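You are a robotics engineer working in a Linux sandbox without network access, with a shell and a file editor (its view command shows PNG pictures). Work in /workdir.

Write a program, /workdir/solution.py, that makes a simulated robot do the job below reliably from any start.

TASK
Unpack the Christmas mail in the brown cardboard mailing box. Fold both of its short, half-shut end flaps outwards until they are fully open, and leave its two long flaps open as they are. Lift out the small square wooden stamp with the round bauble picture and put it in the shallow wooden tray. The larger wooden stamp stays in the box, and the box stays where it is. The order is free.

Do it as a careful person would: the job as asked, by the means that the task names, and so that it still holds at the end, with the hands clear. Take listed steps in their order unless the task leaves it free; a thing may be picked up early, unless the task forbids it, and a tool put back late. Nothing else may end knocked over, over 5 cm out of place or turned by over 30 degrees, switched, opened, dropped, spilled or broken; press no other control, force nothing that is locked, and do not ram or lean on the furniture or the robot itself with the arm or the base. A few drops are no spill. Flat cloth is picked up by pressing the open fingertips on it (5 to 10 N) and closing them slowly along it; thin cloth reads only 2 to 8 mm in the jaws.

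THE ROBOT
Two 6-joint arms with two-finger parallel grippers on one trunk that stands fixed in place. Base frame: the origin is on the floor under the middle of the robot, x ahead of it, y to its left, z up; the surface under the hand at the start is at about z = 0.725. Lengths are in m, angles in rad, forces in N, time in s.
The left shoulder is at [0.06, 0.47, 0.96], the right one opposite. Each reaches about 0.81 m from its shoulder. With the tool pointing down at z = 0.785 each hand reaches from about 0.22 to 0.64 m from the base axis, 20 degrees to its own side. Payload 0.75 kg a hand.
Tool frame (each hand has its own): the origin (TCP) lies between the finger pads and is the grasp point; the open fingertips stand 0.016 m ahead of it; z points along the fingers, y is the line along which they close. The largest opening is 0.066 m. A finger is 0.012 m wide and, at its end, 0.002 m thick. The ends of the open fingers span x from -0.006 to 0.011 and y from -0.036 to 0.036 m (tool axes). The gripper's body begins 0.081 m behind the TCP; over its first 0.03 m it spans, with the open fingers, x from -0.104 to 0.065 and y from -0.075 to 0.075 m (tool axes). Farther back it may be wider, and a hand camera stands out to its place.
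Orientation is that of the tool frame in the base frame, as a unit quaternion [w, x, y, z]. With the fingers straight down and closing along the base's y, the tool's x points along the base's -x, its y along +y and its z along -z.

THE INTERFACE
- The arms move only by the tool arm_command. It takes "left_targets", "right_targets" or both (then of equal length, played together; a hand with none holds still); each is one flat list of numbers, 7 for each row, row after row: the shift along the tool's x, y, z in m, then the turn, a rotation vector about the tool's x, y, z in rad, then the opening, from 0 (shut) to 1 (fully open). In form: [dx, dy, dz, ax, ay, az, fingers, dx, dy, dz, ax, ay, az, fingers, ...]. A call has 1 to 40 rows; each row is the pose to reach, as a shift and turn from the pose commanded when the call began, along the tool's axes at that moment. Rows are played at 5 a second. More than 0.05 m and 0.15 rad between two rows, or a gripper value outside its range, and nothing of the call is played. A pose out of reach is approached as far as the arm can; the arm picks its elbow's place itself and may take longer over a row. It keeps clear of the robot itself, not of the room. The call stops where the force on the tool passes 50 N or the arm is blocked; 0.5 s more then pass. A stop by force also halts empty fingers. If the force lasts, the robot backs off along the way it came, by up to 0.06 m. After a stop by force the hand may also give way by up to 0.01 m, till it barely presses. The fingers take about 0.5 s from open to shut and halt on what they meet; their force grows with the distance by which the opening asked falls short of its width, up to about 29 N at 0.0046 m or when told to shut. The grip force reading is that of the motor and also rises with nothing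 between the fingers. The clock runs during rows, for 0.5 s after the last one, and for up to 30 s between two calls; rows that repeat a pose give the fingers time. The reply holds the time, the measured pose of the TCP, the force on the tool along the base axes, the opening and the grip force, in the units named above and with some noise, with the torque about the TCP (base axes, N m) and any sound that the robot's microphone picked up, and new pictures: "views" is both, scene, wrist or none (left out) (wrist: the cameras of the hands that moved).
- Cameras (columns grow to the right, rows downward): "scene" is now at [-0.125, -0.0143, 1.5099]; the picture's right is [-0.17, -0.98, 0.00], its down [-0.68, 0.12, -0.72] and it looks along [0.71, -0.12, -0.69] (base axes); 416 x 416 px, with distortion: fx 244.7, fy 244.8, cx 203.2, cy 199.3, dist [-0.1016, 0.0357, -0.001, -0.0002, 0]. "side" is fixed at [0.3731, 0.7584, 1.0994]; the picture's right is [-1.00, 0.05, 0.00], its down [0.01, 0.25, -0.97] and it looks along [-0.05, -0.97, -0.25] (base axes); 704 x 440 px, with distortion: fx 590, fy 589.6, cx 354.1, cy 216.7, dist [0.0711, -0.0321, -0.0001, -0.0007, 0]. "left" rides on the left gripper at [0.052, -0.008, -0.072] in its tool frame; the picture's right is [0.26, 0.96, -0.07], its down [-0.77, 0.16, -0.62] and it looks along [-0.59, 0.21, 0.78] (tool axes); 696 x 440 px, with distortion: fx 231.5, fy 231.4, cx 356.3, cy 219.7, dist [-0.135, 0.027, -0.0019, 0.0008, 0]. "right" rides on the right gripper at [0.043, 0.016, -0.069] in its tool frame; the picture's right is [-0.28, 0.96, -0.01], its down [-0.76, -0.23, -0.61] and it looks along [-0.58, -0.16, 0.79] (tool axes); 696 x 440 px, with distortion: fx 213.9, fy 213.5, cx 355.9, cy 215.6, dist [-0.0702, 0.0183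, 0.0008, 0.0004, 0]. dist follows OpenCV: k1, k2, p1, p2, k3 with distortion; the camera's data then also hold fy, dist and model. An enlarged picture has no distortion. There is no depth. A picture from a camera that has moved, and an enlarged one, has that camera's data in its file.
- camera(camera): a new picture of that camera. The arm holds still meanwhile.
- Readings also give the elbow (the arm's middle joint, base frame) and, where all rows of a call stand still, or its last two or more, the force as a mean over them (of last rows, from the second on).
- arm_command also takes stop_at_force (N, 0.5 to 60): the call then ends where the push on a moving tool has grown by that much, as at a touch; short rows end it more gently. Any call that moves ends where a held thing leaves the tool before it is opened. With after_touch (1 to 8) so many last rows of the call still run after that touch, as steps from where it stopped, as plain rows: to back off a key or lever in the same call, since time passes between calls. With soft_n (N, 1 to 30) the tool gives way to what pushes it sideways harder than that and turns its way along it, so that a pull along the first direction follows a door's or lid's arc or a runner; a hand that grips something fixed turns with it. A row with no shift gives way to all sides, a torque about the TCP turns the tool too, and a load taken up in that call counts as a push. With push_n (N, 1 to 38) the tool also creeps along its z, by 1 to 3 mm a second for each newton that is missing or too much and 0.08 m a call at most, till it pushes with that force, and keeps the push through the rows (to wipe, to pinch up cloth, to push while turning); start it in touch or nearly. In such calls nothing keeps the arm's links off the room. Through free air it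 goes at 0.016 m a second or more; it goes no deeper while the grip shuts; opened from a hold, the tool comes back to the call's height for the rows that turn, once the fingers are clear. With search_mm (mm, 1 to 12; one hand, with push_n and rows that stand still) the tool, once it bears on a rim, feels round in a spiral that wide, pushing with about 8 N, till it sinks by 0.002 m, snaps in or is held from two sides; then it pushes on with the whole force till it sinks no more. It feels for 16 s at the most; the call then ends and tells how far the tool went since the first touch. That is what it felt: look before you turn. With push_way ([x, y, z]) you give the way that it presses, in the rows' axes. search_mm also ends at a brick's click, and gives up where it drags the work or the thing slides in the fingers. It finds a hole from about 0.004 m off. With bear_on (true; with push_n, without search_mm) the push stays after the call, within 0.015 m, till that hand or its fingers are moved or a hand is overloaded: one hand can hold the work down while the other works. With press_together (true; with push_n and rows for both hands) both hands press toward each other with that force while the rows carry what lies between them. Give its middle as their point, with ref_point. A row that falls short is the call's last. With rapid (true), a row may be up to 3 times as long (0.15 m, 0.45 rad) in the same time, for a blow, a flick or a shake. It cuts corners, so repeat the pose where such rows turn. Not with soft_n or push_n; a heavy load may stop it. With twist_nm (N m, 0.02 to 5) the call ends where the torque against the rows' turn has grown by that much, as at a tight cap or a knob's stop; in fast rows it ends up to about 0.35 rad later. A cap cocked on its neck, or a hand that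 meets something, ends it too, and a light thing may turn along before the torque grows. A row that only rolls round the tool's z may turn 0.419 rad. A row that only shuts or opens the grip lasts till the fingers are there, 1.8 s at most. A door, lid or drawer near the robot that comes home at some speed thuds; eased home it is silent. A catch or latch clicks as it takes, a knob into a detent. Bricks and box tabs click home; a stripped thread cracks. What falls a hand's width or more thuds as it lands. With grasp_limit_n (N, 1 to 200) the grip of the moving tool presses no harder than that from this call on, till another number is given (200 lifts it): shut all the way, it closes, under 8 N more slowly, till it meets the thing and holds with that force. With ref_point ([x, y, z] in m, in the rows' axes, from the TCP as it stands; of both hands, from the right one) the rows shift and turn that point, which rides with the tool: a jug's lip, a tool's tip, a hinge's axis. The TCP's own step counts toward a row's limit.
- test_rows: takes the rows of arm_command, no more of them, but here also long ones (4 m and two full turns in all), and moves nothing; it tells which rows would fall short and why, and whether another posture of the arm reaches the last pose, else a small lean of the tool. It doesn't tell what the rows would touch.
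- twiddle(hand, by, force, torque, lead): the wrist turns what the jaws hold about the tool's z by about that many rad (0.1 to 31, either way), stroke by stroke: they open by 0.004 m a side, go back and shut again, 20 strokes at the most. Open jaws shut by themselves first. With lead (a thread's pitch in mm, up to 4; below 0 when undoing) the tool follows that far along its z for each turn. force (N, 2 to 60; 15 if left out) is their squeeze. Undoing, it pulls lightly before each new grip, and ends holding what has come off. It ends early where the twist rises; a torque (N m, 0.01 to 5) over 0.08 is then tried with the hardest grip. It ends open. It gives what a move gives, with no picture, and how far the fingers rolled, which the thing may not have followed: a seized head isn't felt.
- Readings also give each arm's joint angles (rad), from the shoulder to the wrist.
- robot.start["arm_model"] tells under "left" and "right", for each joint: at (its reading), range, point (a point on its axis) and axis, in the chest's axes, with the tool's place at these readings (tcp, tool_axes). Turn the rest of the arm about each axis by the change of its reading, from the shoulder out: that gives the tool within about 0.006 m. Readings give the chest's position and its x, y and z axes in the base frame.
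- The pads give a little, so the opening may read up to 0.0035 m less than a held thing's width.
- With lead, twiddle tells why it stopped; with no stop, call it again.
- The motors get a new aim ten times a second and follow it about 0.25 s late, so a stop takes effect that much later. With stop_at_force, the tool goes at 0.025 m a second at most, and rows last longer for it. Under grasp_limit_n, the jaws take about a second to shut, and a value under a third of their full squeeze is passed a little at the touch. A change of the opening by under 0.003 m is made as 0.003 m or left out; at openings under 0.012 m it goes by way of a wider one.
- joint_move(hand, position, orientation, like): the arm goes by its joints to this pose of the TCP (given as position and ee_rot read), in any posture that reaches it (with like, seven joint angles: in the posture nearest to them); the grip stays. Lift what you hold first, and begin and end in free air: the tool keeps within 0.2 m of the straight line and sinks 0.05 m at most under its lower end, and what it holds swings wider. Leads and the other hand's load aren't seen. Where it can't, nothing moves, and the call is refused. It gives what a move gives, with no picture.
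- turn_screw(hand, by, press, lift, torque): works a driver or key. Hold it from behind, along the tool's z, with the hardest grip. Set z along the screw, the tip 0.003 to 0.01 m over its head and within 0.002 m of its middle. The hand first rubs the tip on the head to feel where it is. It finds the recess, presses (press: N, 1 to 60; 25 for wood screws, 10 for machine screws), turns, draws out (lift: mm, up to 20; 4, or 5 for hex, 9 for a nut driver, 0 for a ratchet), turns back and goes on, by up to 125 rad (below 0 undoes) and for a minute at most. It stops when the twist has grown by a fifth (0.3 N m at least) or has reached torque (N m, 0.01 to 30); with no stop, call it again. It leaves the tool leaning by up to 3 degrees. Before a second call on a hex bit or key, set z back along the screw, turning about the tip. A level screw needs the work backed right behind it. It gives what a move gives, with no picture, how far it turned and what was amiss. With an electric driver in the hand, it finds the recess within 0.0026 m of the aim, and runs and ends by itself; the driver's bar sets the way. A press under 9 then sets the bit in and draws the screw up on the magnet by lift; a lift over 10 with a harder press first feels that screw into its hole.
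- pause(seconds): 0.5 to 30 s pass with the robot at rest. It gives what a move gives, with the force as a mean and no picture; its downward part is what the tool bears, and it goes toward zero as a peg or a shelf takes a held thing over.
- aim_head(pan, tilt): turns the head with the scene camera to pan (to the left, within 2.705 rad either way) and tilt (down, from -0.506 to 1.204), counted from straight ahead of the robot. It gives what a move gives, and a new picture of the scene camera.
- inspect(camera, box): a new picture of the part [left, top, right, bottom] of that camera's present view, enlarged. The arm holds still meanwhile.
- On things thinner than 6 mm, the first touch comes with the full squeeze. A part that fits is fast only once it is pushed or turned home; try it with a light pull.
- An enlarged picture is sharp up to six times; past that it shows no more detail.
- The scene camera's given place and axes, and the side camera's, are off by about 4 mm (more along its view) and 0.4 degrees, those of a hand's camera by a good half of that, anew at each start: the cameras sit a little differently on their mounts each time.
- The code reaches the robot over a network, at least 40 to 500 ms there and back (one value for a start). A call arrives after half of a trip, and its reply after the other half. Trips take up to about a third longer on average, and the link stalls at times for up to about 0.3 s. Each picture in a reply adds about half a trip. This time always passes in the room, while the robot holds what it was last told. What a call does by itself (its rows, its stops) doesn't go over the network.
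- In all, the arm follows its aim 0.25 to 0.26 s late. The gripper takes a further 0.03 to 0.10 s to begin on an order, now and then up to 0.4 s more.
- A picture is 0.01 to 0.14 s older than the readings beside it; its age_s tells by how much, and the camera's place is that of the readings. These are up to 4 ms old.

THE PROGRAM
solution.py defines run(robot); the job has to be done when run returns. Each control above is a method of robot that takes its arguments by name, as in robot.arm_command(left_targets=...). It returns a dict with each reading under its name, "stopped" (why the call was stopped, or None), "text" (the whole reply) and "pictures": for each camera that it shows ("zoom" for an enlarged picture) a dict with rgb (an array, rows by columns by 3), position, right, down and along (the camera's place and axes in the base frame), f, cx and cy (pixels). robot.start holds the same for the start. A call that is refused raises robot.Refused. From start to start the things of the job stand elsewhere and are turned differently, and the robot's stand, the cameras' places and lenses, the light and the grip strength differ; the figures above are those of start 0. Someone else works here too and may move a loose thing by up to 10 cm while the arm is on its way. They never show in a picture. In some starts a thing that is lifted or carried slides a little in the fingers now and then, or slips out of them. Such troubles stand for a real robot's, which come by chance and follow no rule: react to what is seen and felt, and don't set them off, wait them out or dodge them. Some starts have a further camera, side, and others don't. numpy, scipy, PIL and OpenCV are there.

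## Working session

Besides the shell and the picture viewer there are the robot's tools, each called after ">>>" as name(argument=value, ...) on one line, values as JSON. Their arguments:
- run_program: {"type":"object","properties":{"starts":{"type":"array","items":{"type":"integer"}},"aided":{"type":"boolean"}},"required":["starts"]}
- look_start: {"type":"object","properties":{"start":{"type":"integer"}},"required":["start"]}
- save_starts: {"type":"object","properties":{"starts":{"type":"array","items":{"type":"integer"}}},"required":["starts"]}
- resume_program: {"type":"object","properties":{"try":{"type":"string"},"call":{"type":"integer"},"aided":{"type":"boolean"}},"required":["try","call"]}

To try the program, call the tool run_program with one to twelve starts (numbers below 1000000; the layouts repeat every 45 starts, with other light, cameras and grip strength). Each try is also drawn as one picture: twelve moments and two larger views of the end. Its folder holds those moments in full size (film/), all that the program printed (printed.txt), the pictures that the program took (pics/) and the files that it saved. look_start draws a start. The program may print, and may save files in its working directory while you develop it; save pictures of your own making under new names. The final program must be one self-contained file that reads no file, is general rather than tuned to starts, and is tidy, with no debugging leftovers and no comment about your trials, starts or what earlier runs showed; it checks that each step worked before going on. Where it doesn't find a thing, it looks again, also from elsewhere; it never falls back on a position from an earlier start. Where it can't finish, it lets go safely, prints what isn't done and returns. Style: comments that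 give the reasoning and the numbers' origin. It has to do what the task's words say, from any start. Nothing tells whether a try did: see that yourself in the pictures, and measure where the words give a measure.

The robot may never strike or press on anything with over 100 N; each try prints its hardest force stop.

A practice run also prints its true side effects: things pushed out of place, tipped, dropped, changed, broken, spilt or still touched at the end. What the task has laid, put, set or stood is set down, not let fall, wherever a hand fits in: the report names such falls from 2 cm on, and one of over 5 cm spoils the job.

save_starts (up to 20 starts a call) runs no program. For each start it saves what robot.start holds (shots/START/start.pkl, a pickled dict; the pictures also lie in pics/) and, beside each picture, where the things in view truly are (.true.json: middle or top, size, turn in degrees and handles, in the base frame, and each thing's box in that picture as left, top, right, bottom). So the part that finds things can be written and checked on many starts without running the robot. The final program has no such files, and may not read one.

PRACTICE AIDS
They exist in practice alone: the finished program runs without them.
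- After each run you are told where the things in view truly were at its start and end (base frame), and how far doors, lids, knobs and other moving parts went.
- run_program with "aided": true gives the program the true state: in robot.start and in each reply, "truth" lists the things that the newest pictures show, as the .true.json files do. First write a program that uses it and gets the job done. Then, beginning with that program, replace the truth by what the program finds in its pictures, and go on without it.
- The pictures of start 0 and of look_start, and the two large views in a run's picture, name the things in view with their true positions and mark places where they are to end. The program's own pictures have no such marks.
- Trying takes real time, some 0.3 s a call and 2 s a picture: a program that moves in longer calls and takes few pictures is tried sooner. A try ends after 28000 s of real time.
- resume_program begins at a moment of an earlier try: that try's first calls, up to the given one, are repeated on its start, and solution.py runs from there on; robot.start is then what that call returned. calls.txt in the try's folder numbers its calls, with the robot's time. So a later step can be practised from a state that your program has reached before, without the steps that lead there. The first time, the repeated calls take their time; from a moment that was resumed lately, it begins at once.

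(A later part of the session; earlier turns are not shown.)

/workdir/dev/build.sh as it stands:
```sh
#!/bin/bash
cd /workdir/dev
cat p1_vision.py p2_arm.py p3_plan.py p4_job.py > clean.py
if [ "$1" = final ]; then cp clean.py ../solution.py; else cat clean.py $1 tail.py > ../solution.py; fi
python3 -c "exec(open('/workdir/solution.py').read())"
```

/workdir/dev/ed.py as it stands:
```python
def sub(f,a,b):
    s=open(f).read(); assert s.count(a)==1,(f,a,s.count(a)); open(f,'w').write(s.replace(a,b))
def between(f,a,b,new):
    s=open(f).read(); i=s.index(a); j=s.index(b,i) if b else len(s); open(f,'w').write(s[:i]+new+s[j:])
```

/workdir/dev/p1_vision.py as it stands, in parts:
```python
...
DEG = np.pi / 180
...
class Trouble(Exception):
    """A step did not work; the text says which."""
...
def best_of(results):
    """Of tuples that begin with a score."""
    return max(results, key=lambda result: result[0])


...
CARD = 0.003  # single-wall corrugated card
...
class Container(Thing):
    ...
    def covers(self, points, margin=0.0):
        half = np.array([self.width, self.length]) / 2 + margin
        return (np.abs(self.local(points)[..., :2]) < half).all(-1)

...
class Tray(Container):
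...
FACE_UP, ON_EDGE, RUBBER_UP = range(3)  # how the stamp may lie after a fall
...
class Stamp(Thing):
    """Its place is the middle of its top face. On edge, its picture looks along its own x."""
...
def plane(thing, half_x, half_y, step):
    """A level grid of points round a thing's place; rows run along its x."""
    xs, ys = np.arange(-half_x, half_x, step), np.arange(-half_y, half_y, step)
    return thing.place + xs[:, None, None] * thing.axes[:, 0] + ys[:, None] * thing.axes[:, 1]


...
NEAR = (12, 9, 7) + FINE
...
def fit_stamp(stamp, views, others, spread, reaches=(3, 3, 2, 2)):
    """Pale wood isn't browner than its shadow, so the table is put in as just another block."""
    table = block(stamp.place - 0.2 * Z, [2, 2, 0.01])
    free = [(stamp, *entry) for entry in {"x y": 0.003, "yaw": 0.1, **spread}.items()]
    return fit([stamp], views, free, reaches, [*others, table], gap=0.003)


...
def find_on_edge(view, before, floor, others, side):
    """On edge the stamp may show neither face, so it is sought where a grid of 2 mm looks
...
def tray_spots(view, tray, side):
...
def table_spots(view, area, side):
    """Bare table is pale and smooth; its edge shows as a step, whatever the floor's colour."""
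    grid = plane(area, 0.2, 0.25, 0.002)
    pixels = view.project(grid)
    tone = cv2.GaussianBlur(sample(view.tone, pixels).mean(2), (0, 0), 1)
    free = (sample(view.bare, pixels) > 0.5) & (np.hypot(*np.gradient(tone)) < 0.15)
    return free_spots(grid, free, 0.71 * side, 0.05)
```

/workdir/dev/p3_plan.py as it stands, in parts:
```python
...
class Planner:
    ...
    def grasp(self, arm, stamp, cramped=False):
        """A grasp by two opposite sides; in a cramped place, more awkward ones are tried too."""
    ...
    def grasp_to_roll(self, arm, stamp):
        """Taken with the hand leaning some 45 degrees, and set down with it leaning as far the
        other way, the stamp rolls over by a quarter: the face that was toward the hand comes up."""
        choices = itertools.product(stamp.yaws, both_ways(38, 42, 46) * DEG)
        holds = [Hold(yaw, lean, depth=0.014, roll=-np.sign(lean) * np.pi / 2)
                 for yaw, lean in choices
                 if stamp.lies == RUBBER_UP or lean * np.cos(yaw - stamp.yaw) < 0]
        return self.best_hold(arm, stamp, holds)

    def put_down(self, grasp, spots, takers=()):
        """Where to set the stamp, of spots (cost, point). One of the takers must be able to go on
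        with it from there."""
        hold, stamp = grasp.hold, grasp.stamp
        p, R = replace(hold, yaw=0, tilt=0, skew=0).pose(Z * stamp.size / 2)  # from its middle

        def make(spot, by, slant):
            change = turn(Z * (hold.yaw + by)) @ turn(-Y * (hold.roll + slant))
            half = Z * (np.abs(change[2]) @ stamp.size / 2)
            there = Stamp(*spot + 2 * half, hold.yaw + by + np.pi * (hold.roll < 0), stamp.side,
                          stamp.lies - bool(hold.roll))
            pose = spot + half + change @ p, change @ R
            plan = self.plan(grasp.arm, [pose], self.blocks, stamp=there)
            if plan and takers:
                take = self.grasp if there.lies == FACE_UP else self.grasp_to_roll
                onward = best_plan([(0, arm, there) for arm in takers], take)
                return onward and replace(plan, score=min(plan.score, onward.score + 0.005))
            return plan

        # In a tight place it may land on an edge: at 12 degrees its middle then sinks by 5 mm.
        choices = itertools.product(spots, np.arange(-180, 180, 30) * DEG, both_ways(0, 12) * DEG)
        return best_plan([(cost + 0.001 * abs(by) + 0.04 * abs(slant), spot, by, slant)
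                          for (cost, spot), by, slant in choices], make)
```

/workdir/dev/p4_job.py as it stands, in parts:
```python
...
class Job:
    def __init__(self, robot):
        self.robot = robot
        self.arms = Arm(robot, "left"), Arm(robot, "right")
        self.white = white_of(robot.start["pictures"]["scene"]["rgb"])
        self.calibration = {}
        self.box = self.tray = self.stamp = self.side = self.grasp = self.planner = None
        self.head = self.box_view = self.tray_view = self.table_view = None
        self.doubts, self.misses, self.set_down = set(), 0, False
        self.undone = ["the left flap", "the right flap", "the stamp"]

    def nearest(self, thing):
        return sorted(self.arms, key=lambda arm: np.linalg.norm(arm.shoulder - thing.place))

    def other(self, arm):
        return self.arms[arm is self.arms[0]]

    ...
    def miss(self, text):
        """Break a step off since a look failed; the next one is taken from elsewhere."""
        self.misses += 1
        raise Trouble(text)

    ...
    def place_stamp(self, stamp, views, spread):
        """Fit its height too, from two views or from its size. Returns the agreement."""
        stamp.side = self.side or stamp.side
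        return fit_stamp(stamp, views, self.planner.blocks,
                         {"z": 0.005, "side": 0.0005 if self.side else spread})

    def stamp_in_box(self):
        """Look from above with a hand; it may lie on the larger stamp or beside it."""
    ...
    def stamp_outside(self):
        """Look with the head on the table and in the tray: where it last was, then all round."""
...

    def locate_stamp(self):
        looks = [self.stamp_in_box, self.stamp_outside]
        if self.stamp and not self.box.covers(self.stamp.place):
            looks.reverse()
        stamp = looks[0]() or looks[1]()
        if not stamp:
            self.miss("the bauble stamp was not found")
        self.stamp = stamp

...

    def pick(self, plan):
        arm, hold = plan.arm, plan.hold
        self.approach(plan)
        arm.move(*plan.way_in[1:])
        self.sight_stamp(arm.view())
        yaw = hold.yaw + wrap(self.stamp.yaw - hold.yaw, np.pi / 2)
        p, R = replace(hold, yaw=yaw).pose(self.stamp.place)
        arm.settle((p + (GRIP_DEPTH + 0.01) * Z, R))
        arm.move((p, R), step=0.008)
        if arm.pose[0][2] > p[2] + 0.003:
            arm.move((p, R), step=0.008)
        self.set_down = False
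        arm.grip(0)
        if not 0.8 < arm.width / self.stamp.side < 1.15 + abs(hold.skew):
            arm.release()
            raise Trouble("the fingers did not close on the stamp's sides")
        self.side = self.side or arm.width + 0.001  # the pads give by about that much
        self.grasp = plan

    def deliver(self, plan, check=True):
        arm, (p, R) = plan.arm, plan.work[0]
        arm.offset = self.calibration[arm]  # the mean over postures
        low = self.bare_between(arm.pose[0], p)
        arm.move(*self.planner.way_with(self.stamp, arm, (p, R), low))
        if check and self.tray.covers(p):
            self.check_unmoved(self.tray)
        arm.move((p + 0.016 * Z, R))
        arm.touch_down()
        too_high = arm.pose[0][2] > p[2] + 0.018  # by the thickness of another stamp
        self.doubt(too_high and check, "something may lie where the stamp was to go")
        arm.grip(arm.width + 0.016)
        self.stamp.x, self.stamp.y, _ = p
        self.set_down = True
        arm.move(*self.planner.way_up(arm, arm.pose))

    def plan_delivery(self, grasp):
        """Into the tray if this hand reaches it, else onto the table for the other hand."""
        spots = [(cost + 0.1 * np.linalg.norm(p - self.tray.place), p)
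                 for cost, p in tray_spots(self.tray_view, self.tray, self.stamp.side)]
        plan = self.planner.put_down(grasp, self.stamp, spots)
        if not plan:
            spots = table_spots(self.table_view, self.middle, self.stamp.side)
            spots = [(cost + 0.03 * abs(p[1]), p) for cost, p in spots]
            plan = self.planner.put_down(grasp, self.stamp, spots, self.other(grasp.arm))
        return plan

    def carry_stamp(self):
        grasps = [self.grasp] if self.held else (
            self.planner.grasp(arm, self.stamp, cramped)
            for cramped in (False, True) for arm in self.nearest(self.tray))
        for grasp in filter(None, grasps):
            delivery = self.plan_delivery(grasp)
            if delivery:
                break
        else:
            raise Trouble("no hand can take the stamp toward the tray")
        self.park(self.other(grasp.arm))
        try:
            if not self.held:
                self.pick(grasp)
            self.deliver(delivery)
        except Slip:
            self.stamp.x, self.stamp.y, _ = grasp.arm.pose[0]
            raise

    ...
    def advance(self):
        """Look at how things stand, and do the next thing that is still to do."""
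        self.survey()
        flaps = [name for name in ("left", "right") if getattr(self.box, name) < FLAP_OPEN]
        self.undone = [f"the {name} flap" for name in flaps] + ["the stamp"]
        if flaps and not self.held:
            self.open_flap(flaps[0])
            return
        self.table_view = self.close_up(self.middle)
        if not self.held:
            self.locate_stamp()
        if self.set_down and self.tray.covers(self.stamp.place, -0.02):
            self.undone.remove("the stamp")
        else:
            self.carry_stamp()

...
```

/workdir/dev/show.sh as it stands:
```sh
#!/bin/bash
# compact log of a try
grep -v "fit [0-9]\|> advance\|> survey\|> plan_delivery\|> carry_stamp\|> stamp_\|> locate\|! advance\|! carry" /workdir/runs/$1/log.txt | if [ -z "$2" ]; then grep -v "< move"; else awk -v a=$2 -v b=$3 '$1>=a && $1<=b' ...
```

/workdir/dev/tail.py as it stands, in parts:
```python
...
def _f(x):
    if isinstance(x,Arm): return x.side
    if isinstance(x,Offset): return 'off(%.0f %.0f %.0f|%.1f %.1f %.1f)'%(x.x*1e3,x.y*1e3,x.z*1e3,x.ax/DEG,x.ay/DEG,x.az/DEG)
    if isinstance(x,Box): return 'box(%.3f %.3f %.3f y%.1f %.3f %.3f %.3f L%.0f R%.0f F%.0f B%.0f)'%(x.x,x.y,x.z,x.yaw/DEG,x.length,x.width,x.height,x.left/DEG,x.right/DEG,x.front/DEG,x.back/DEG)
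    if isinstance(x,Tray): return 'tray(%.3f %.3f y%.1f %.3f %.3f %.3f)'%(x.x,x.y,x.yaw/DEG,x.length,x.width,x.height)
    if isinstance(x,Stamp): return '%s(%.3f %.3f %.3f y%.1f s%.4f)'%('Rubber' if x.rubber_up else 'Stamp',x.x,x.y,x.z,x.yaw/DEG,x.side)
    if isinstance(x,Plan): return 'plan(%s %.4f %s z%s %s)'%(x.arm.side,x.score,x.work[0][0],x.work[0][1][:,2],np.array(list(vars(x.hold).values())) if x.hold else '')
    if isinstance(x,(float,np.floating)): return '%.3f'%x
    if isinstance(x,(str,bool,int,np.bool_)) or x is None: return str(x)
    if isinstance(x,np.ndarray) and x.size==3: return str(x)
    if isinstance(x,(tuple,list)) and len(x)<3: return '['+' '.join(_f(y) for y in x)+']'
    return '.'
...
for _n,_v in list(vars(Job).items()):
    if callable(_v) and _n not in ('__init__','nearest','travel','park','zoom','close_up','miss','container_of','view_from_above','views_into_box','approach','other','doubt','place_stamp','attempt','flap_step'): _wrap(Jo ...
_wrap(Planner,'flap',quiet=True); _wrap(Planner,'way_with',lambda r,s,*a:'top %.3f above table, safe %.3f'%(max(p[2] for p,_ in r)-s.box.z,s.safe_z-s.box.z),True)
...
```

```bash
cd /workdir/dev; cat > /tmp/e4.py <<'EOF'
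from ed import *
f='p4_job.py'
sub(f,'''        self.doubts, self.misses, self.set_down = set(), 0, False
''','''        self.untouched = ()  # those three views from before the stamp was first lifted
        self.doubts, self.misses, self.set_down = set(), 0, False
''')
between(f,'    def locate_stamp(self):','    def pick(self','''    def stamp_on_edge(self):
        """Look for what is new in the head's views of box, tray and table."""
        results = [(0.5, None)]
        views = self.box_view, self.tray_view, self.table_view
        for area, view, before in zip((self.box, self.tray, self.middle), views, self.untouched):
            floor = plane(area, 0.2, 0.25, 0.002)
            floor[..., 2] += CARD * self.box.covers(floor) + Tray.BOARD * self.tray.covers(floor)
            results += find_on_edge(view, before, floor, self.planner.blocks, self.side)
        return best_of(results)[1]

    def locate_stamp(self):
        if self.stamp and not self.box.covers(self.stamp.place):
            stamp = self.stamp_outside() or self.stamp_on_edge() or self.stamp_in_box()
        else:
            stamp = self.stamp_in_box() or self.stamp_outside() or self.stamp_on_edge()
        if not stamp:
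            self.miss("the bauble stamp was not found")
        self.stamp = stamp

    def sight_stamp(self, view):
        """Place the stamp as this hand sees it, from close above."""
        old, blocks = self.stamp, self.planner.blocks
        if old.lies == ON_EDGE:
            new = replace(old)
            if fit_stamp(new, [view], blocks, {"x y": 0.005, "z": 0.003}, NEAR) < 0.4:
                new = None
        else:
            find = find_bauble if old.lies == FACE_UP else find_rubber
            new = find(view, plane(old, 0.05, 0.05, 0.001), blocks, self.sides)
        if not new or np.linalg.norm(new.place - old.place) > 0.02:
            raise Trouble("the stamp is no longer where it was")
        self.stamp = replace(new, side=old.side)
        self.place_stamp(self.stamp, [view], 0.001)

''')
sub(f,'''        self.grasp = plan

''','''        self.untouched = self.untouched or (self.box_view, self.tray_view, self.table_view)
        self.grasp = plan

''')
sub(f,'''        self.stamp.x, self.stamp.y, _ = p
        self.set_down = True
''','''        self.stamp, self.set_down = plan.stamp, True
''')
between(f,'    def plan_delivery(self','        for grasp in filter(None','''    def plan_delivery(self, grasp):
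        """Into the tray if this hand can lay it there face up, else onto the table: for the
        other hand, or for either to go on righting it."""
        spots = [(cost + 0.1 * np.linalg.norm(p - self.tray.place), p)
                 for cost, p in tray_spots(self.tray_view, self.tray, self.stamp.side)]
        if self.stamp.lies == FACE_UP:
            plan, takers = self.planner.put_down(grasp, spots), [self.other(grasp.arm)]
        else:
            plan, takers = None, self.arms
        spots = [(cost + 0.03 * abs(p[1]), p)
                 for cost, p in table_spots(self.table_view, self.middle, self.stamp.side)]
        return plan or self.planner.put_down(grasp, spots, takers)

    def grasps(self):
        """The best first, each planned only when it is asked for."""
        arms = self.nearest(self.tray)
        if self.stamp.lies != FACE_UP:
            yield from (self.planner.grasp_to_roll(arm, self.stamp) for arm in arms)
        for cramped, arm in itertools.product((False, True), arms):
            yield self.planner.grasp(arm, self.stamp, cramped)

    def carry_stamp(self):
''')
sub(f,'for grasp in filter(None, grasps):','for grasp in [self.grasp] if self.held else filter(None, self.grasps()):')
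sub(f,'''        if self.set_down and self.tray.covers(self.stamp.place, -0.02):
''','''        in_tray = self.tray.covers(self.stamp.place, -0.02)
        if in_tray and self.set_down and self.stamp.lies == FACE_UP:
''')
f='p3_plan.py'
sub(f,'roll=-np.sign(lean) * np.pi / 2)','roll=-np.sign(lean) * 84 * DEG)')
sub(f,'''            there = Stamp(*spot + 2 * half, hold.yaw + by + np.pi * (hold.roll < 0), stamp.side,
                          stamp.lies - bool(hold.roll))
''','''            there = Stamp(*spot + 2 * half, yaw + by, stamp.side, stamp.lies - bool(hold.roll))
''')
sub(f,'''  # from its middle

''','''  # from its middle
        yaw = hold.yaw + np.pi * (hold.roll < 0) if hold.roll else stamp.yaw

''')
sub('tail.py',"'Rubber' if x.rubber_up else 'Stamp'","('Stamp','Edge','Rubber')[x.lies]")
sub('tail.py',"'attempt','flap_step')","'attempt','flap_step','grasps')")
EOF
PYTHONPATH=. python3 /tmp/e4.py
cat > x_roll.py <<'EOF'


# practice only: tip the stamp on purpose with the hands, to try the righting
_plan=Job.plan_delivery; _grasps=Job.grasps; _tips=[2]; _state={'tipping':False}; _edge=Job.stamp_on_edge
def _grasps2(self):
    st=self.stamp
    _state['tipping']=bool(_tips[0]) and not self.box.covers(st.place)
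    if _state['tipping'] and st.lies==RUBBER_UP: _tips[0]=0; _state['tipping']=False
    if not _state['tipping']:
        yield from _grasps(self); return
    fake=replace(st,lies=2-st.lies,yaw=st.yaw+np.pi)
    self.stamp=fake
    try: G=_grasps(self); first=None
    finally: self.stamp=st
    while True:
        self.stamp=fake
        try: g=next(G)
        except StopIteration: return
        finally: self.stamp=st
        yield g
def _plan2(self,grasp):
    if not _state['tipping']:
        if _tips[0]:
            spots=[(c+.03*abs(p[1]),p) for c,p in table_spots(self.table_view,self.middle,self.stamp.side)]
            return self.planner.put_down(grasp,spots)
        return _plan(self,grasp)
    st=self.stamp; self.stamp=grasp.stamp
    try: plan=_plan(self,grasp)
    finally: self.stamp=st
    return plan and replace(plan,stamp=replace(plan.stamp,lies=2-plan.stamp.lies,yaw=plan.stamp.yaw+np.pi))
Job.grasps=_grasps2; Job.plan_delivery=_plan2
EOF
cat >> tail.py <<'EOF'
_DATA=[]
def _keep(name):
    fn=getattr(Job,name)
    def w(j,*a):
        pack=lambda v:{k:(vars(x).copy() if isinstance(x,Offset) else x.astype(np.float16) if k=='rgb' else x) for k,x in vars(v).items() if k in ('eye','axes','focal','centre','distortion','tool','offset','rgb')}
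        if j.untouched: _DATA.append(dict(name=name,call=len(_L),box=vars(j.box).copy(),tray=vars(j.tray).copy(),stamp=vars(j.stamp).copy(),side=j.side,T=dict(_T),
            views=[pack(v) for v in a or (j.box_view,j.tray_view,j.table_view,*j.untouched)]))
        _pk.dump(_DATA,open('data.pkl','wb'))
        return fn(j,*a)
    setattr(Job,name,w)
_keep('locate_stamp'); _keep('sight_stamp')
EOF
./build.sh x_roll.py && echo ok
```

```text
ok
```

>>> run_program(starts=[300,301,302], aided=true)

```text
start 300: the program ran to its end; ended at 758 s after 368 calls; force stops 0; side effects: none; picture: runs/027_start300/film.png
truly, at the start (base frame, m): mailing box left flap middle [0.544, 0.184, 0.786], turned to 30.0 degrees (shut 0.0, open 112.0); mailing box right flap middle [0.535, -0.059, 0.786], turned to 30.0 degrees (shut 0.0, open 106.0); bauble stamp middle [0.54, 0.062, 0.746], turned -92.0 degrees; wooden stamp tray top [0.437, -0.258, 0.718], turned -55.0 degrees; mailing box front flap middle [0.475, 0.065, 0.8], turned to 116.0 degrees (shut 0.0, open 116.0); mailing box back flap middle [0.597, 0.06, 0.802], turned to 99.0 degrees (shut 0.0, open 99.0); mailing box middle [0.54, 0.062, 0.744], turned -92.0 degrees; gingerbread stamp middle [0.54, 0.062, 0.726], turned -92.0 degrees; snowflake stamp middle [0.418, -0.151, 0.728], turned -62.0 degrees; tree stamp middle [0.469, -0.224, 0.728], turned -60.0 degrees; wooden stamp tray middle [0.437, -0.258, 0.725], turned -55.0 degrees; star stamp middle [0.523, -0.296, 0.728], turned -51.0 degrees
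truly, at the end (base frame, m): mailing box left flap middle [0.543, 0.218, 0.793], turned to 127.0 degrees (shut 0.0, open 112.0); mailing box right flap middle [0.542, -0.092, 0.795], turned to 119.2 degrees (shut 0.0, open 106.0); bauble stamp middle [0.45, -0.313, 0.728], turned -14.0 degrees; wooden stamp tray top [0.437, -0.258, 0.718], turned -55.0 degrees; ink mixing tile middle [0.515, -0.592, 0.715], turned -87.0 degrees
truly, parts that move: mailing box left flap turns from 0 (shut) to 112 (open) degrees: 30 at the start, 30 to 127 on the way, 127 at the end; mailing box right flap turns from 0 (shut) to 106 (open) degrees: 30 at the start, 29.8 to 121.5 on the way, 119.2 at the end; mailing box front flap turns from 0 (shut) to 116 (open) degrees: 116 at the start, 110.4 to 116.4 on the way, 110.4 at the end; mailing box back flap turns from 0 (shut) to 99 (open) degrees: 99 at the start, 99 to 99.1 on the way, 99.1 at the end
Broke off: the fingers did not close on the stamp's sides
Broke off: the fingers did not close on the stamp's sides
Broke off: no hand can take the stamp toward the tray
Done: both end flaps are open and the bauble stamp lies in the tray.

start 301: the program ran to its end; ended at 517 s after 287 calls; force stops 0; side effects: stamp bauble tipped; mail flap front was changed; picture: runs/027_start301/film.png
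truly, at the start (base frame, m): mailing box left flap middle [0.467, 0.196, 0.77], turned to 30.0 degrees (shut 0.0, open 112.0); mailing box right flap middle [0.47, -0.06, 0.77], turned to 30.0 degrees (shut 0.0, open 106.0); bauble stamp middle [0.469, 0.068, 0.728], turned -89.0 degrees; wooden stamp tray top [0.399, -0.257, 0.699], turned 100.0 degrees; star stamp middle [0.336, -0.193, 0.71], turned 105.0 degrees; mailing box front flap middle [0.401, 0.067, 0.785], turned to 116.0 degrees (shut 0.0, open 116.0); tree stamp middle [0.354, -0.274, 0.71], turned 95.0 degrees; wooden stamp tray middle [0.399, -0.257, 0.707], turned 100.0 degrees; snowflake stamp middle [0.368, -0.355, 0.71], turned 93.0 degrees; mailing box back flap middle [0.529, 0.068, 0.787], turned to 99.0 degrees (shut 0.0, open 99.0); mailing box middle [0.469, 0.068, 0.727], turned -89.0 degrees; gingerbread stamp middle [0.478, 0.069, 0.707], turned -92.0 degrees; brown chipboard tag middle [0.653, -0.322, 0.694], turned -46.0 degrees; cream chipboard tag middle [0.615, -0.407, 0.694], turned -49.0 degrees; joy stamp middle [0.759, -0.129, 0.709], turned -154.0 degrees
truly, at the end (base frame, m): mailing box left flap middle [0.477, 0.244, 0.777], turned to 130.1 degrees (shut 0.0, open 112.0); mailing box right flap middle [0.518, -0.083, 0.779], turned to 120.0 degrees (shut 0.0, open 106.0); bauble stamp middle [0.31, -0.049, 0.714], turned -3.0 degrees; wooden stamp tray top [0.399, -0.257, 0.699], turned 100.0 degrees; snowflake stamp middle [0.368, -0.355, 0.71], turned 93.0 degrees; ink mixing tile middle [0.496, -0.539, 0.697], turned -65.0 degrees
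truly, parts that move: mailing box left flap turns from 0 (shut) to 112 (open) degrees: 30 at the start, 30 to 130.1 on the way, 130.1 at the end; mailing box right flap turns from 0 (shut) to 106 (open) degrees: 30 at the start, 29.8 to 123 on the way, 120 at the end; mailing box front flap turns from 0 (shut) to 116 (open) degrees: 116 at the start, 116 to 170 on the way, 170 at the end; mailing box back flap turns from 0 (shut) to 99 (open) degrees: 99 at the start, 99 to 99.2 on the way, 99.2 at the end; embossing press lever turns from 0 (shut) to 23 (open) degrees: -0 at the start, -0 to -0 on the way, -0 at the end
Broke off: the box and the tray were not both found
Broke off: the box and the tray were not both found
Broke off: the box and the tray were not both found
Broke off: the box and the tray were not both found
Broke off: the box and the tray were not both found
Broke off: the box and the tray were not both found
Broke off: the box and the tray were not both found
Broke off: the box and the tray were not both found
Broke off: the box and the tray were not both found
Not done: the stamp

start 302: the program ran to its end; ended at 580 s after 251 calls; force stops 0; side effects: none; picture: runs/027_start302/film.png
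truly, at the start (base frame, m): mailing box left flap middle [0.506, 0.247, 0.902], turned to 30.0 degrees (shut 0.0, open 112.0); mailing box right flap middle [0.528, -0.039, 0.902], turned to 30.0 degrees (shut 0.0, open 106.0); bauble stamp middle [0.517, 0.104, 0.857], turned -86.0 degrees; wooden stamp tray top [0.533, -0.302, 0.823], turned -96.0 degrees; mailing box front flap middle [0.441, 0.098, 0.919], turned to 116.0 degrees (shut 0.0, open 116.0); postal scale tare button middle [0.536, 0.832, 0.837], slid to -0.0 (shut 0.0, open 0.002); mailing box middle [0.517, 0.104, 0.854], turned -86.0 degrees; gingerbread stamp middle [0.517, 0.104, 0.833], turned -86.0 degrees; mailing box back flap middle [0.584, 0.109, 0.922], turned to 99.0 degrees (shut 0.0, open 99.0); snowflake stamp middle [0.593, -0.209, 0.835], turned -103.0 degrees; postal scale middle [0.622, 0.899, 0.826], turned -85.0 degrees; wooden stamp tray middle [0.533, -0.302, 0.832], turned -96.0 degrees; tree stamp middle [0.584, -0.297, 0.835], turned -100.0 degrees
truly, at the end (base frame, m): mailing box left flap middle [0.498, 0.284, 0.911], turned to 124.1 degrees (shut 0.0, open 112.0); mailing box right flap middle [0.523, -0.086, 0.909], turned to 131.1 degrees (shut 0.0, open 106.0); bauble stamp middle [0.498, -0.343, 0.835], turned -134.0 degrees; wooden stamp tray top [0.534, -0.302, 0.823], turned -96.0 degrees; star stamp middle [0.579, -0.386, 0.835], turned -91.0 degrees; wooden stamp tray middle [0.534, -0.302, 0.832], turned -96.0 degrees; ink mixing tile middle [0.647, -0.567, 0.821], turned -135.0 degrees; tree stamp middle [0.584, -0.297, 0.835], turned -100.0 degrees
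truly, parts that move: mailing box left flap turns from 0 (shut) to 112 (open) degrees: 30 at the start, 30 to 124.1 on the way, 124.1 at the end; mailing box right flap turns from 0 (shut) to 106 (open) degrees: 30 at the start, 29.8 to 131.1 on the way, 131.1 at the end; mailing box front flap turns from 0 (shut) to 116 (open) degrees: 116 at the start, 116 to 116.4 on the way, 116.4 at the end; postal scale tare button slides from 0 (shut) to 2 (open) mm: -0 at the start, -0 to -0 on the way, -0 at the end; mailing box back flap turns from 0 (shut) to 99 (open) degrees: 99 at the start, 99 to 99.1 on the way, 99.1 at the end
Done: both end flaps are open and the bauble stamp lies in the tray.
```

```bash
cd /workdir/dev; ./show.sh 027_start301 | awk '/> deliver/{n++} n>=1' | grep -v "UNMOVED\|check_unm\|bare_between\|touch_down\|search_table" | sed 's/\[0.0[0-9]*, 0.0[0-9]*, 0.02[0-9]*\]//' | head -70
```

```text
100 > deliver . plan(left 0.0113 [0.333 0.002 0.72 ] z[-0.07 -0.002 -0.998] )
100 < way_with . top 0.154 above table, safe 0.180 0s
108 < grip left width 0.0554 at [ 0.336 -0.002 0.715] 1s
110 < grip left width 0.0660 at [ 0.336 -0.001 0.88 ] 1s
113 < confirm True 0.91 0.94 box(0.461 0.078 0.697 y2.0 0.301 0.114 0.067 L131 R120 F116 B98)tray(0.392 -0.246 y9.8 0.270 0.183 0.025) TRUE [129.9, 119.9] [0.468, 0.07, 0.727] -88.0 2s
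115 < stamp_outside Stamp(0.332 -0.001 0.720 y0.3 s0.0392) 1s
115 < locate_stamp Stamp(0.332 -0.001 0.720 y0.3 s0.0392) TRUE [0.341, -0.009, 0.704] [0.694, 0.714]  [-90.0, 0] 1s
115 < plan_delivery plan(right -0.0072 [0.316 0.082 0.723] z[ 0.17 0.297 -0.94 ] ) 1s
115 > pick . plan(right 0.0178 [ 0.33 -0.001 0.719] z[ 0.139 0.001 -0.99 ] [0.005 0.14 0. 0. 0. 0.016 0. ])
119 < look off(-2 2 3|-0.3 2.7 0.1) 2s
122 < sight_stamp Stamp(0.334 0.001 0.715 y0.3 s0.0403) TRUE [0.341, -0.009, 0.704] [0.694, 0.714]  [-90.0, 0] 0s
126 < grip right width 0.0395 at [0.333 0.001 0.716] 1s
126 > deliver . plan(right -0.0072 [0.316 0.082 0.723] z[ 0.17 0.297 -0.94 ] )
126 < way_with . top 0.099 above table, safe 0.180 0s
134 < grip right width 0.0554 at [0.316 0.088 0.718] 2s
136 < grip right width 0.0660 at [0.315 0.086 0.871] 1s
139 < confirm True 0.80 0.93 box(0.481 0.086 0.697 y4.7 0.301 0.114 0.067 L131 R120 F116 B98)tray(0.392 -0.246 y9.8 0.270 0.183 0.025) TRUE [130.0, 120.0] [0.488, 0.078, 0.727] -85.0 2s
141 < stamp_outside Stamp(0.323 0.083 0.720 y60.1 s0.0396) 1s
141 < locate_stamp Stamp(0.323 0.083 0.720 y60.1 s0.0396) TRUE [0.332, 0.075, 0.704] [0.694, 0.714]  [-30.0, 0] 1s
141 < plan_delivery plan(left 0.0049 [ 0.318 -0.017 0.728] z[ 0.001 -0.719 -0.695] ) 1s
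141 > pick . plan(left 0.0060 [0.318 0.074 0.718] z[ 0.307 0.534 -0.788] [ 1.049 0.663 0. 0. 0. 0.014 -1.466])
145 < look off(-4 8 5|2.1 -4.7 1.1) 2s
148 < sight_stamp Stamp(0.322 0.077 0.718 y61.0 s0.0404) TRUE [0.332, 0.075, 0.704] [0.694, 0.714]  [-30.0, 0] 0s
151 < grip left width 0.0395 at [0.317 0.068 0.717] 1s
151 > deliver . plan(left 0.0049 [ 0.318 -0.017 0.728] z[ 0.001 -0.719 -0.695] )
151 < way_with . top 0.125 above table, safe 0.180 0s
158 < grip left width 0.0554 at [ 0.319 -0.023 0.738] 1s
160 < grip left width 0.0655 at [ 0.32 -0.022 0.881] 1s
163 < confirm False 2s
167 < confirm False 3s
171 < confirm False 3s
175 < confirm False 3s
175 ! survey Trouble('the box and the tray were not both found')
177 < confirm False 3s
181 < confirm False 3s
185 < confirm False 3s
189 < confirm False 3s
189 ! survey Trouble('the box and the tray were not both found')
191 < confirm False 3s
195 < confirm False 3s
199 < confirm False 3s
203 < confirm False 3s
203 ! survey Trouble('the box and the tray were not both found')
205 < confirm False 3s
209 < confirm False 3s
213 < confirm False 3s
217 < confirm False 3s
217 ! survey Trouble('the box and the tray were not both found')
219 < confirm False 3s
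223 < confirm False 3s
227 < confirm False 3s
231 < confirm False 3s
231 ! survey Trouble('the box and the tray were not both found')
233 < confirm False 3s
237 < confirm False 3s
241 < confirm False 3s
245 < confirm False 3s
245 ! survey Trouble('the box and the tray were not both found')
247 < confirm False 3s
251 < confirm False 3s
255 < confirm False 3s
259 < confirm False 3s
259 ! survey Trouble('the box and the tray were not both found')
261 < confirm False 3s
265 < confirm False 3s
269 < confirm False 3s
273 < confirm False 3s
273 ! survey Trouble('the box and the tray were not both found')
275 < confirm False 3s
279 < confirm False 3s
```

View /workdir/runs/027_start301/film.png

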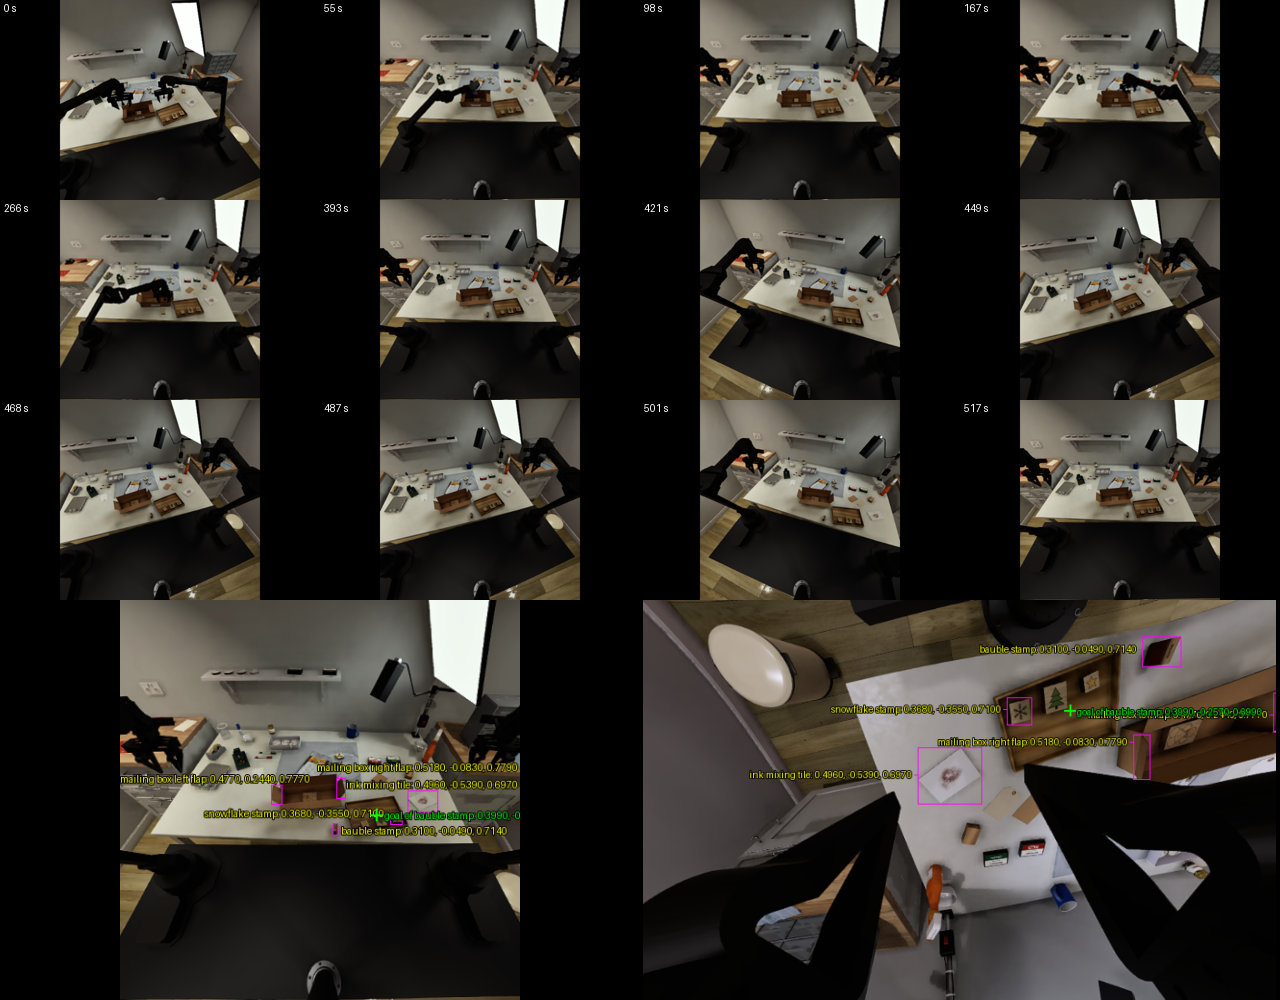

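```bash
cd /workdir/dev; ./show.sh 027_start301 126 162 | grep "< move" | cut -c1-130; python3 - <<'EOF'
import pickle
s,L=pickle.load(open('../runs/027_start301/rec.pkl','rb'))
for i,(n,k,r) in enumerate(L[:164]):
    T={t['name']:t for t in r.get('truth') or []}
    if i>120 and 'mailing box front flap' in T: print(i+1,n[:3],T['mailing box front flap']['now'],end='; ')
EOF
for s in 300 302; do echo; ./show.sh 027_start$s | awk '/> deliver/{n++} n>=1' | grep "locate_stamp\|> pick\|> deliver\|sight_stamp\|! \|confirm\|width 0.0[0-4]" | sed 's/\[0.0[0-9]*, 0.0[0-9]*, 0.02[0-9]*\]//; s/box(.*TRUE//; s/ \. plan//; s/ [0-9]*s$//' | cut -c1-150; done
```

```text
127 < move right [0.316 0.082 0.758] err [ 1. -1. -1.] [129.9, 119.9] [[0.468, 0.07, 0.727], -88.0, 0] 9s
128 < move right [0.316 0.082 0.739] err [-2. -1. -2.] [129.9, 119.9] [[0.468, 0.07, 0.727], -88.0, 0] 1s
129 < move right [0.313 0.081 0.729] err [0. 2. 3.] [130.0, 119.9] [[0.475, 0.073, 0.727], -87.0, 0] 2s
130 < move right [0.314 0.083 0.724] err [ 0. 0. -1.] [130.0, 119.9] [[0.483, 0.076, 0.727], -86.0, 0] 7s
131 < move right [0.314 0.084 0.715] err [-0. 0. 2.] [130.0, 119.9] [[0.487, 0.077, 0.727], -85.0, 0] 5s
132 < move right [0.314 0.084 0.709] err [2. 4. 8.] [130.0, 120.0] [[0.488, 0.078, 0.727], -85.0, 0] 3s
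133 < move right [0.315 0.088 0.717] err [1. 0. 1.] [130.0, 120.0] [[0.488, 0.078, 0.727], -85.0, 0] 2s
135 < move right [0.316 0.088 0.877] err [-0. -2. -7.] [130.0, 120.0] [[0.488, 0.078, 0.727], -85.0, 0] 3s
137 < move right [ 0.32 -0.517 1.1 ] err [-2. 0. -1.] [130.0, 120.0] [[0.488, 0.078, 0.727], -85.0, 0] 4s
142 < move left [0.318 0.074 0.877] err [ 2. 3. -5.] [130.0, 120.0] [[0.488, 0.078, 0.727], -85.0, 0] 5s
146 < move left [0.318 0.074 0.753] err [1. 0. 1.] [130.0, 120.0] [[0.488, 0.078, 0.727], -85.0, 0] 3s
149 < move left [0.317 0.069 0.742] err [ 1. -0. -1.] [130.0, 120.0] [[0.488, 0.078, 0.727], -85.0, 0] 1s
150 < move left [0.317 0.069 0.716] err [-0. 0. 1.] [130.0, 120.0] [[0.488, 0.078, 0.727], -85.0, 0] 2s
153 < move left [ 0.318 -0.017 0.763] err [-1. 2. -1.] [130.0, 120.0] [[0.489, 0.078, 0.727], -85.0, 0] 11s
154 < move left [ 0.318 -0.017 0.744] err [-2. -1. -0.] [130.0, 120.0] [[0.494, 0.079, 0.727], -84.0, 0] 3s
155 < move left [ 0.316 -0.018 0.736] err [ 1. -1. 2.] [130.0, 120.0] [[0.496, 0.079, 0.727], -83.0, 0] 2s
156 < move left [ 0.317 -0.019 0.731] err [ 2. -4. 8.] [130.0, 120.0] [[0.497, 0.079, 0.727], -83.0, 0] 2s
157 < move left [ 0.319 -0.023 0.738] err [ 1. -0. 0.] [130.1, 120.0] [[0.497, 0.079, 0.727], -83.0, 0] 2s
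159 < move left [ 0.319 -0.023 0.877] err [2. 1. 5.] [130.1, 120.0] [[0.497, 0.079, 0.727], -83.0, 0] 2s
161 < move left [0.32 0.517 1.1 ] err [-1. -1. -4.] [130.1, 120.0] [[0.497, 0.079, 0.727], -83.0, 0] 4s
122 cam 116.4; 123 arm 116.4; 124 arm 116.4; 125 arm 116.4; 126 arm 116.4; 127 arm 116.4; 128 arm 116.4; 129 arm 125.5; 130 arm 138.2; 131 arm 144.9; 132 arm 144.8; 133 arm 144.8; 134 arm 144.8; 135 arm 144.9; 136 arm 144.9; 142 arm 144.9; 143 ins 144.9; 144 pau 144.9; 145 cam 144.9; 146 arm 144.9; 147 pau 144.9; 148 cam 144.9; 149 arm 144.9; 150 arm 144.9; 151 arm 144.9; 152 arm 144.9; 153 arm 145.7; 154 arm 164.4; 155 arm 170.0; 156 arm 170.0; 157 arm 170.0; 158 arm 170.0; 159 arm 170.0; 160 arm 170.0; 
 96 > deliver(left 0.0199 [0.375 0.002 0.743] z[ 0.342 -0.001 -0.94 ] )
109 < confirm True 0.89 0.93  [126.9, 119.2] [0.542, 0.061, 0.744] -90.0
111 < locate_stamp Stamp(0.372 -0.004 0.744 y357.0 s0.0409) TRUE [0.375, 0.0, 0.723] [0.712, 0.733]  [-93.0, 0]
111 > pick(right 0.0079 [ 0.362 -0.003 0.743] z[ 0.615 -0.032 -0.788] [-0.052 0.663 0. 0. 0. 0.014 -1.466])
118 < sight_stamp Stamp(0.368 -0.002 0.745 y-1.9 s0.0420) TRUE [0.375, 0.0, 0.723] [0.712, 0.733]  [-93.0, 0]
122 < grip right width 0.0410 at [ 0.357 -0.003 0.743]
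122 > deliver(right -0.0018 [ 0.35 -0.076 0.754] z[-0.327 0.641 -0.695] )
134 < confirm True 0.88 0.93  [126.9, 119.2] [0.542, 0.061, 0.744] -90.0
144 < locate_stamp Edge(0.358 -0.061 0.761 y291.6 s0.0420) TRUE [0.359, -0.059, 0.733] [0.712, 0.754]  [-156.0, 90]
144 > pick(right 0.0176 [ 0.358 -0.061 0.761] z[ 0. 0. -1.] [-1.195 0. 0. 0. 0. 0.016 0. ])
151 < sight_stamp Edge(0.362 -0.062 0.756 y295.6 s0.0419) TRUE [0.359, -0.059, 0.733] [0.712, 0.754]  [-156.0, 90]
155 < grip right width 0.0410 at [ 0.362 -0.062 0.757]
155 > deliver(right 0.0048 [0.36 0.03 0.763] z[ 0. 0. -1.] )
167 < confirm True 0.88 0.93  [126.9, 119.2] [0.542, 0.061, 0.744] -90.0
177 < locate_stamp Edge(0.353 0.025 0.763 y1.2 s0.0420) TRUE [0.359, 0.031, 0.733] [0.712, 0.754]  [-99.0, 90]
177 > pick(right 0.0080 [0.343 0.025 0.762] z[ 0.616 0.013 -0.788] [ 0.02 0.663 0. 0. 0. 0.014 -1.466])
184 < sight_stamp Edge(0.358 0.028 0.757 y-9.3 s0.0421) TRUE [0.359, 0.031, 0.733] [0.712, 0.754]  [-99.0, 90]
187 < grip right width 0.0410 at [0.349 0.031 0.756]
187 > deliver(right 0.0112 [0.386 0.104 0.747] z[ 0.615 0.372 -0.695] )
200 < confirm True 0.89 0.92  [126.9, 119.2] [0.542, 0.061, 0.744] -90.0
202 < locate_stamp Rubber(0.411 0.096 0.744 y26.0 s0.0432) TRUE [0.418, 0.102, 0.723] [0.712, 0.733]  [116.0, 180]
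202 > pick(right 0.0071 [0.402 0.091 0.743] z[ 0.554 0.27 -0.788] [ 0.453 0.663 0. 0. 0. 0.014 -1.466])
209 < sight_stamp Rubber(0.411 0.099 0.741 y26.8 s0.0418) TRUE [0.418, 0.102, 0.723] [0.712, 0.733]  [116.0, 180]
212 < grip right width 0.0410 at [0.401 0.097 0.74 ]
212 > deliver(right 0.0048 [ 0.359 -0.049 0.755] z[ 0.051 0.718 -0.695] )
225 < confirm True 0.88 0.93  [126.9, 119.2] [0.542, 0.061, 0.744] -90.0
235 < locate_stamp Edge(0.538 0.051 0.766 y209.0 s0.0420) TRUE [0.38, -0.035, 0.733] [0.712, 0.754]  [-8.0, 90]
235 > pick(left -0.0170 [0.535 0.052 0.766] z[ 0.221 -0.093 -0.971] [-2.636 -0.209 0. 0.122 -0.384 0.016 0. ])
242 < sight_stamp Edge(0.533 0.052 0.766 y201.7 s0.0420) TRUE [0.38, -0.035, 0.733] [0.712, 0.754]  [-8.0, 90]
245 < grip left width 0.0000 at [0.529 0.055 0.763]
246 ! pick Trouble("the fingers did not close on the stamp's sides")
250 < confirm True 0.89 0.93  [126.9, 119.2] [0.542, 0.061, 0.744] -90.0
266 < locate_stamp Edge(0.539 0.051 0.766 y209.5 s0.0420) TRUE [0.38, -0.035, 0.733] [0.712, 0.754]  [-8.0, 90]
266 > pick(left -0.0171 [0.535 0.052 0.766] z[ 0.222 -0.091 -0.971] [-2.627 -0.209 0. 0.122 -0.384 0.016 0. ])
273 < sight_stamp Edge(0.532 0.050 0.764 y208.6 s0.0420) TRUE [0.38, -0.035, 0.733] [0.712, 0.754]  [-8.0, 90]
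277 < grip left width 0.0000 at [0.529 0.051 0.762]
278 ! pick Trouble("the fingers did not close on the stamp's sides")
282 < confirm True 0.89 0.93  [127.0, 119.2] [0.542, 0.061, 0.744] -90.0
298 < locate_stamp Edge(0.377 -0.040 0.763 y84.7 s0.0420) TRUE [0.38, -0.035, 0.733] [0.712, 0.754]  [-8.0, 90]
298 > pick(left -0.0108 [ 0.378 -0.03 0.762] z[-0.057 -0.613 -0.788] [ 1.478 -0.663 0. 0. 0. 0.014 1.466])
305 < sight_stamp Edge(0.380 -0.036 0.761 y82.9 s0.0419) TRUE [0.38, -0.035, 0.733] [0.712, 0.754]  [-8.0, 90]
308 < grip left width 0.0410 at [ 0.381 -0.028 0.759]
308 > deliver(left 0.0175 [0.363 0.043 0.747] z[ 0.416 0.587 -0.695] )
323 < confirm True 0.85 0.93  [127.0, 119.2] [0.542, 0.061, 0.744] -90.0
325 < locate_stamp Stamp(0.366 0.063 0.744 y49.7 s0.0409) TRUE [0.37, 0.068, 0.723] [0.712, 0.733]  [-40.0, 0]
325 > pick(right 0.0151 [0.363 0.061 0.744] z[ 0.134 0.159 -0.978] [0.867 0.209 0. 0. 0. 0.016 0. ])
332 < sight_stamp Stamp(0.361 0.060 0.746 y51.1 s0.0421) TRUE [0.37, 0.068, 0.723] [0.712, 0.733]  [-40.0, 0]
335 < grip right width 0.0410 at [0.359 0.056 0.742]
335 > deliver(right -0.0032 [ 0.447 -0.326 0.747] z[ 0.037 0.205 -0.978] )
346 < confirm True 0.85 0.93  [127.0, 119.2] [0.542, 0.061, 0.744] -90.0
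356 < locate_stamp Edge(0.517 -0.038 0.764 y355.5 s0.0420) TRUE [0.45, -0.313, 0.728] [0.718, 0.738]  [-14.0, 0]
358 < confirm True 0.85 0.93  [127.0, 119.2] [0.542, 0.061, 0.744] -90.0
367 < locate_stamp Stamp(0.450 -0.316 0.744 y76.1 s0.0416) TRUE [0.45, -0.313, 0.728] [0.718, 0.738]  [-14.0, 0]

 93 > deliver(left 0.0179 [ 0.332 -0.012 0.842] z[ 0. 0. -1.] )
106 < confirm True 0.89 0.92  [124.1, 131.1] [0.51, 0.1, 0.854] -86.0
108 < locate_stamp Stamp(0.337 -0.014 0.842 y302.2 s0.0478) TRUE [0.337, -0.007, 0.829] [0.817, 0.841]  [-148.0, 0]
108 > pick(right 0.0069 [ 0.329 -0.019 0.84 ] z[ 0.521 0.328 -0.788] [ 0.562 0.663 0. 0. 0. 0.014 -1.466])
115 < sight_stamp Stamp(0.345 -0.018 0.843 y300.7 s0.0490) TRUE [0.337, -0.007, 0.829] [0.817, 0.841]  [-148.0, 0]
118 < grip right width 0.0469 at [ 0.337 -0.025 0.841]
118 > deliver(right 0.0065 [ 0.354 -0.156 0.854] z[-0.636 0.335 -0.695] )
128 < confirm True 0.90 0.92  [124.1, 131.1] [0.51, 0.1, 0.854] -86.0
138 < locate_stamp Edge(0.341 -0.161 0.867 y336.9 s0.0489) TRUE [0.34, -0.156, 0.841] [0.817, 0.865]  [154.0, 90]
138 > pick(right 0.0072 [ 0.332 -0.157 0.866] z[ 0.566 -0.242 -0.788] [-0.403 0.663 0. 0. 0. 0.014 -1.466])
145 < sight_stamp Edge(0.349 -0.168 0.865 y333.4 s0.0490) TRUE [0.34, -0.156, 0.841] [0.817, 0.865]  [154.0, 90]
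148 < grip right width 0.0469 at [ 0.341 -0.166 0.864]
148 > deliver(right 0.0158 [ 0.342 -0.011 0.845] z[ 0.575 0.432 -0.695] )
163 < confirm True 0.90 0.92  [124.1, 131.1] [0.51, 0.1, 0.854] -86.0
165 < locate_stamp Rubber(0.329 0.015 0.842 y41.8 s0.0497) TRUE [0.332, 0.022, 0.832] [0.817, 0.848]  [-139.0, 172]
165 > pick(right 0.0066 [0.322 0.008 0.84 ] z[ 0.459 0.41 -0.788] [ 0.73 0.663 0. 0. 0. 0.014 -1.466])
172 < sight_stamp Rubber(0.336 0.011 0.843 y40.4 s0.0490) TRUE [0.332, 0.022, 0.832] [0.817, 0.848]  [-139.0, 172]
175 < grip right width 0.0469 at [0.33 0.003 0.842]
175 > deliver(right 0.0068 [ 0.355 -0.155 0.855] z[-0.683 0.225 -0.695] )
185 < confirm True 0.89 0.92  [124.1, 131.1] [0.51, 0.1, 0.854] -86.0
195 < locate_stamp Edge(0.340 -0.158 0.867 y160.6 s0.0489) TRUE [0.338, -0.152, 0.841] [0.817, 0.865]  [-20.0, 90]
195 > pick(right 0.0074 [ 0.331 -0.154 0.866] z[ 0.581 -0.205 -0.788] [-0.339 0.663 0. 0. 0. 0.014 -1.466])
202 < sight_stamp Edge(0.346 -0.163 0.865 y158.7 s0.0490) TRUE [0.338, -0.152, 0.841] [0.817, 0.865]  [-20.0, 90]
205 < grip right width 0.0469 at [ 0.338 -0.159 0.864]
205 > deliver(right 0.0153 [0.343 0.002 0.845] z[ 0.546 0.468 -0.695] )
220 < confirm True 0.90 0.92  [124.1, 131.1] [0.51, 0.1, 0.854] -86.0
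222 < locate_stamp Stamp(0.334 0.030 0.842 y314.4 s0.0477) TRUE [0.334, 0.037, 0.829] [0.817, 0.841]  [-136.0, 0]
222 > pick(right 0.0155 [0.332 0.031 0.841] z[ 0.097 -0.099 -0.99 ] [-0.796 0.14 0. 0. 0. 0.016 0. ])
229 < sight_stamp Stamp(0.335 0.027 0.840 y313.9 s0.0488) TRUE [0.334, 0.037, 0.829] [0.817, 0.841]  [-136.0, 0]
235 < grip right width 0.0469 at [0.333 0.028 0.838]
235 > deliver(right -0.0019 [ 0.495 -0.348 0.848] z[ 0.097 -0.099 -0.99 ] )
249 < confirm True 0.89 0.92  [124.1, 131.1] [0.51, 0.1, 0.854] -86.0
251 < locate_stamp Stamp(0.502 -0.349 0.848 y316.5 s0.0478) TRUE [0.498, -0.343, 0.835] [0.823, 0.847]  [-134.0, 0]
```

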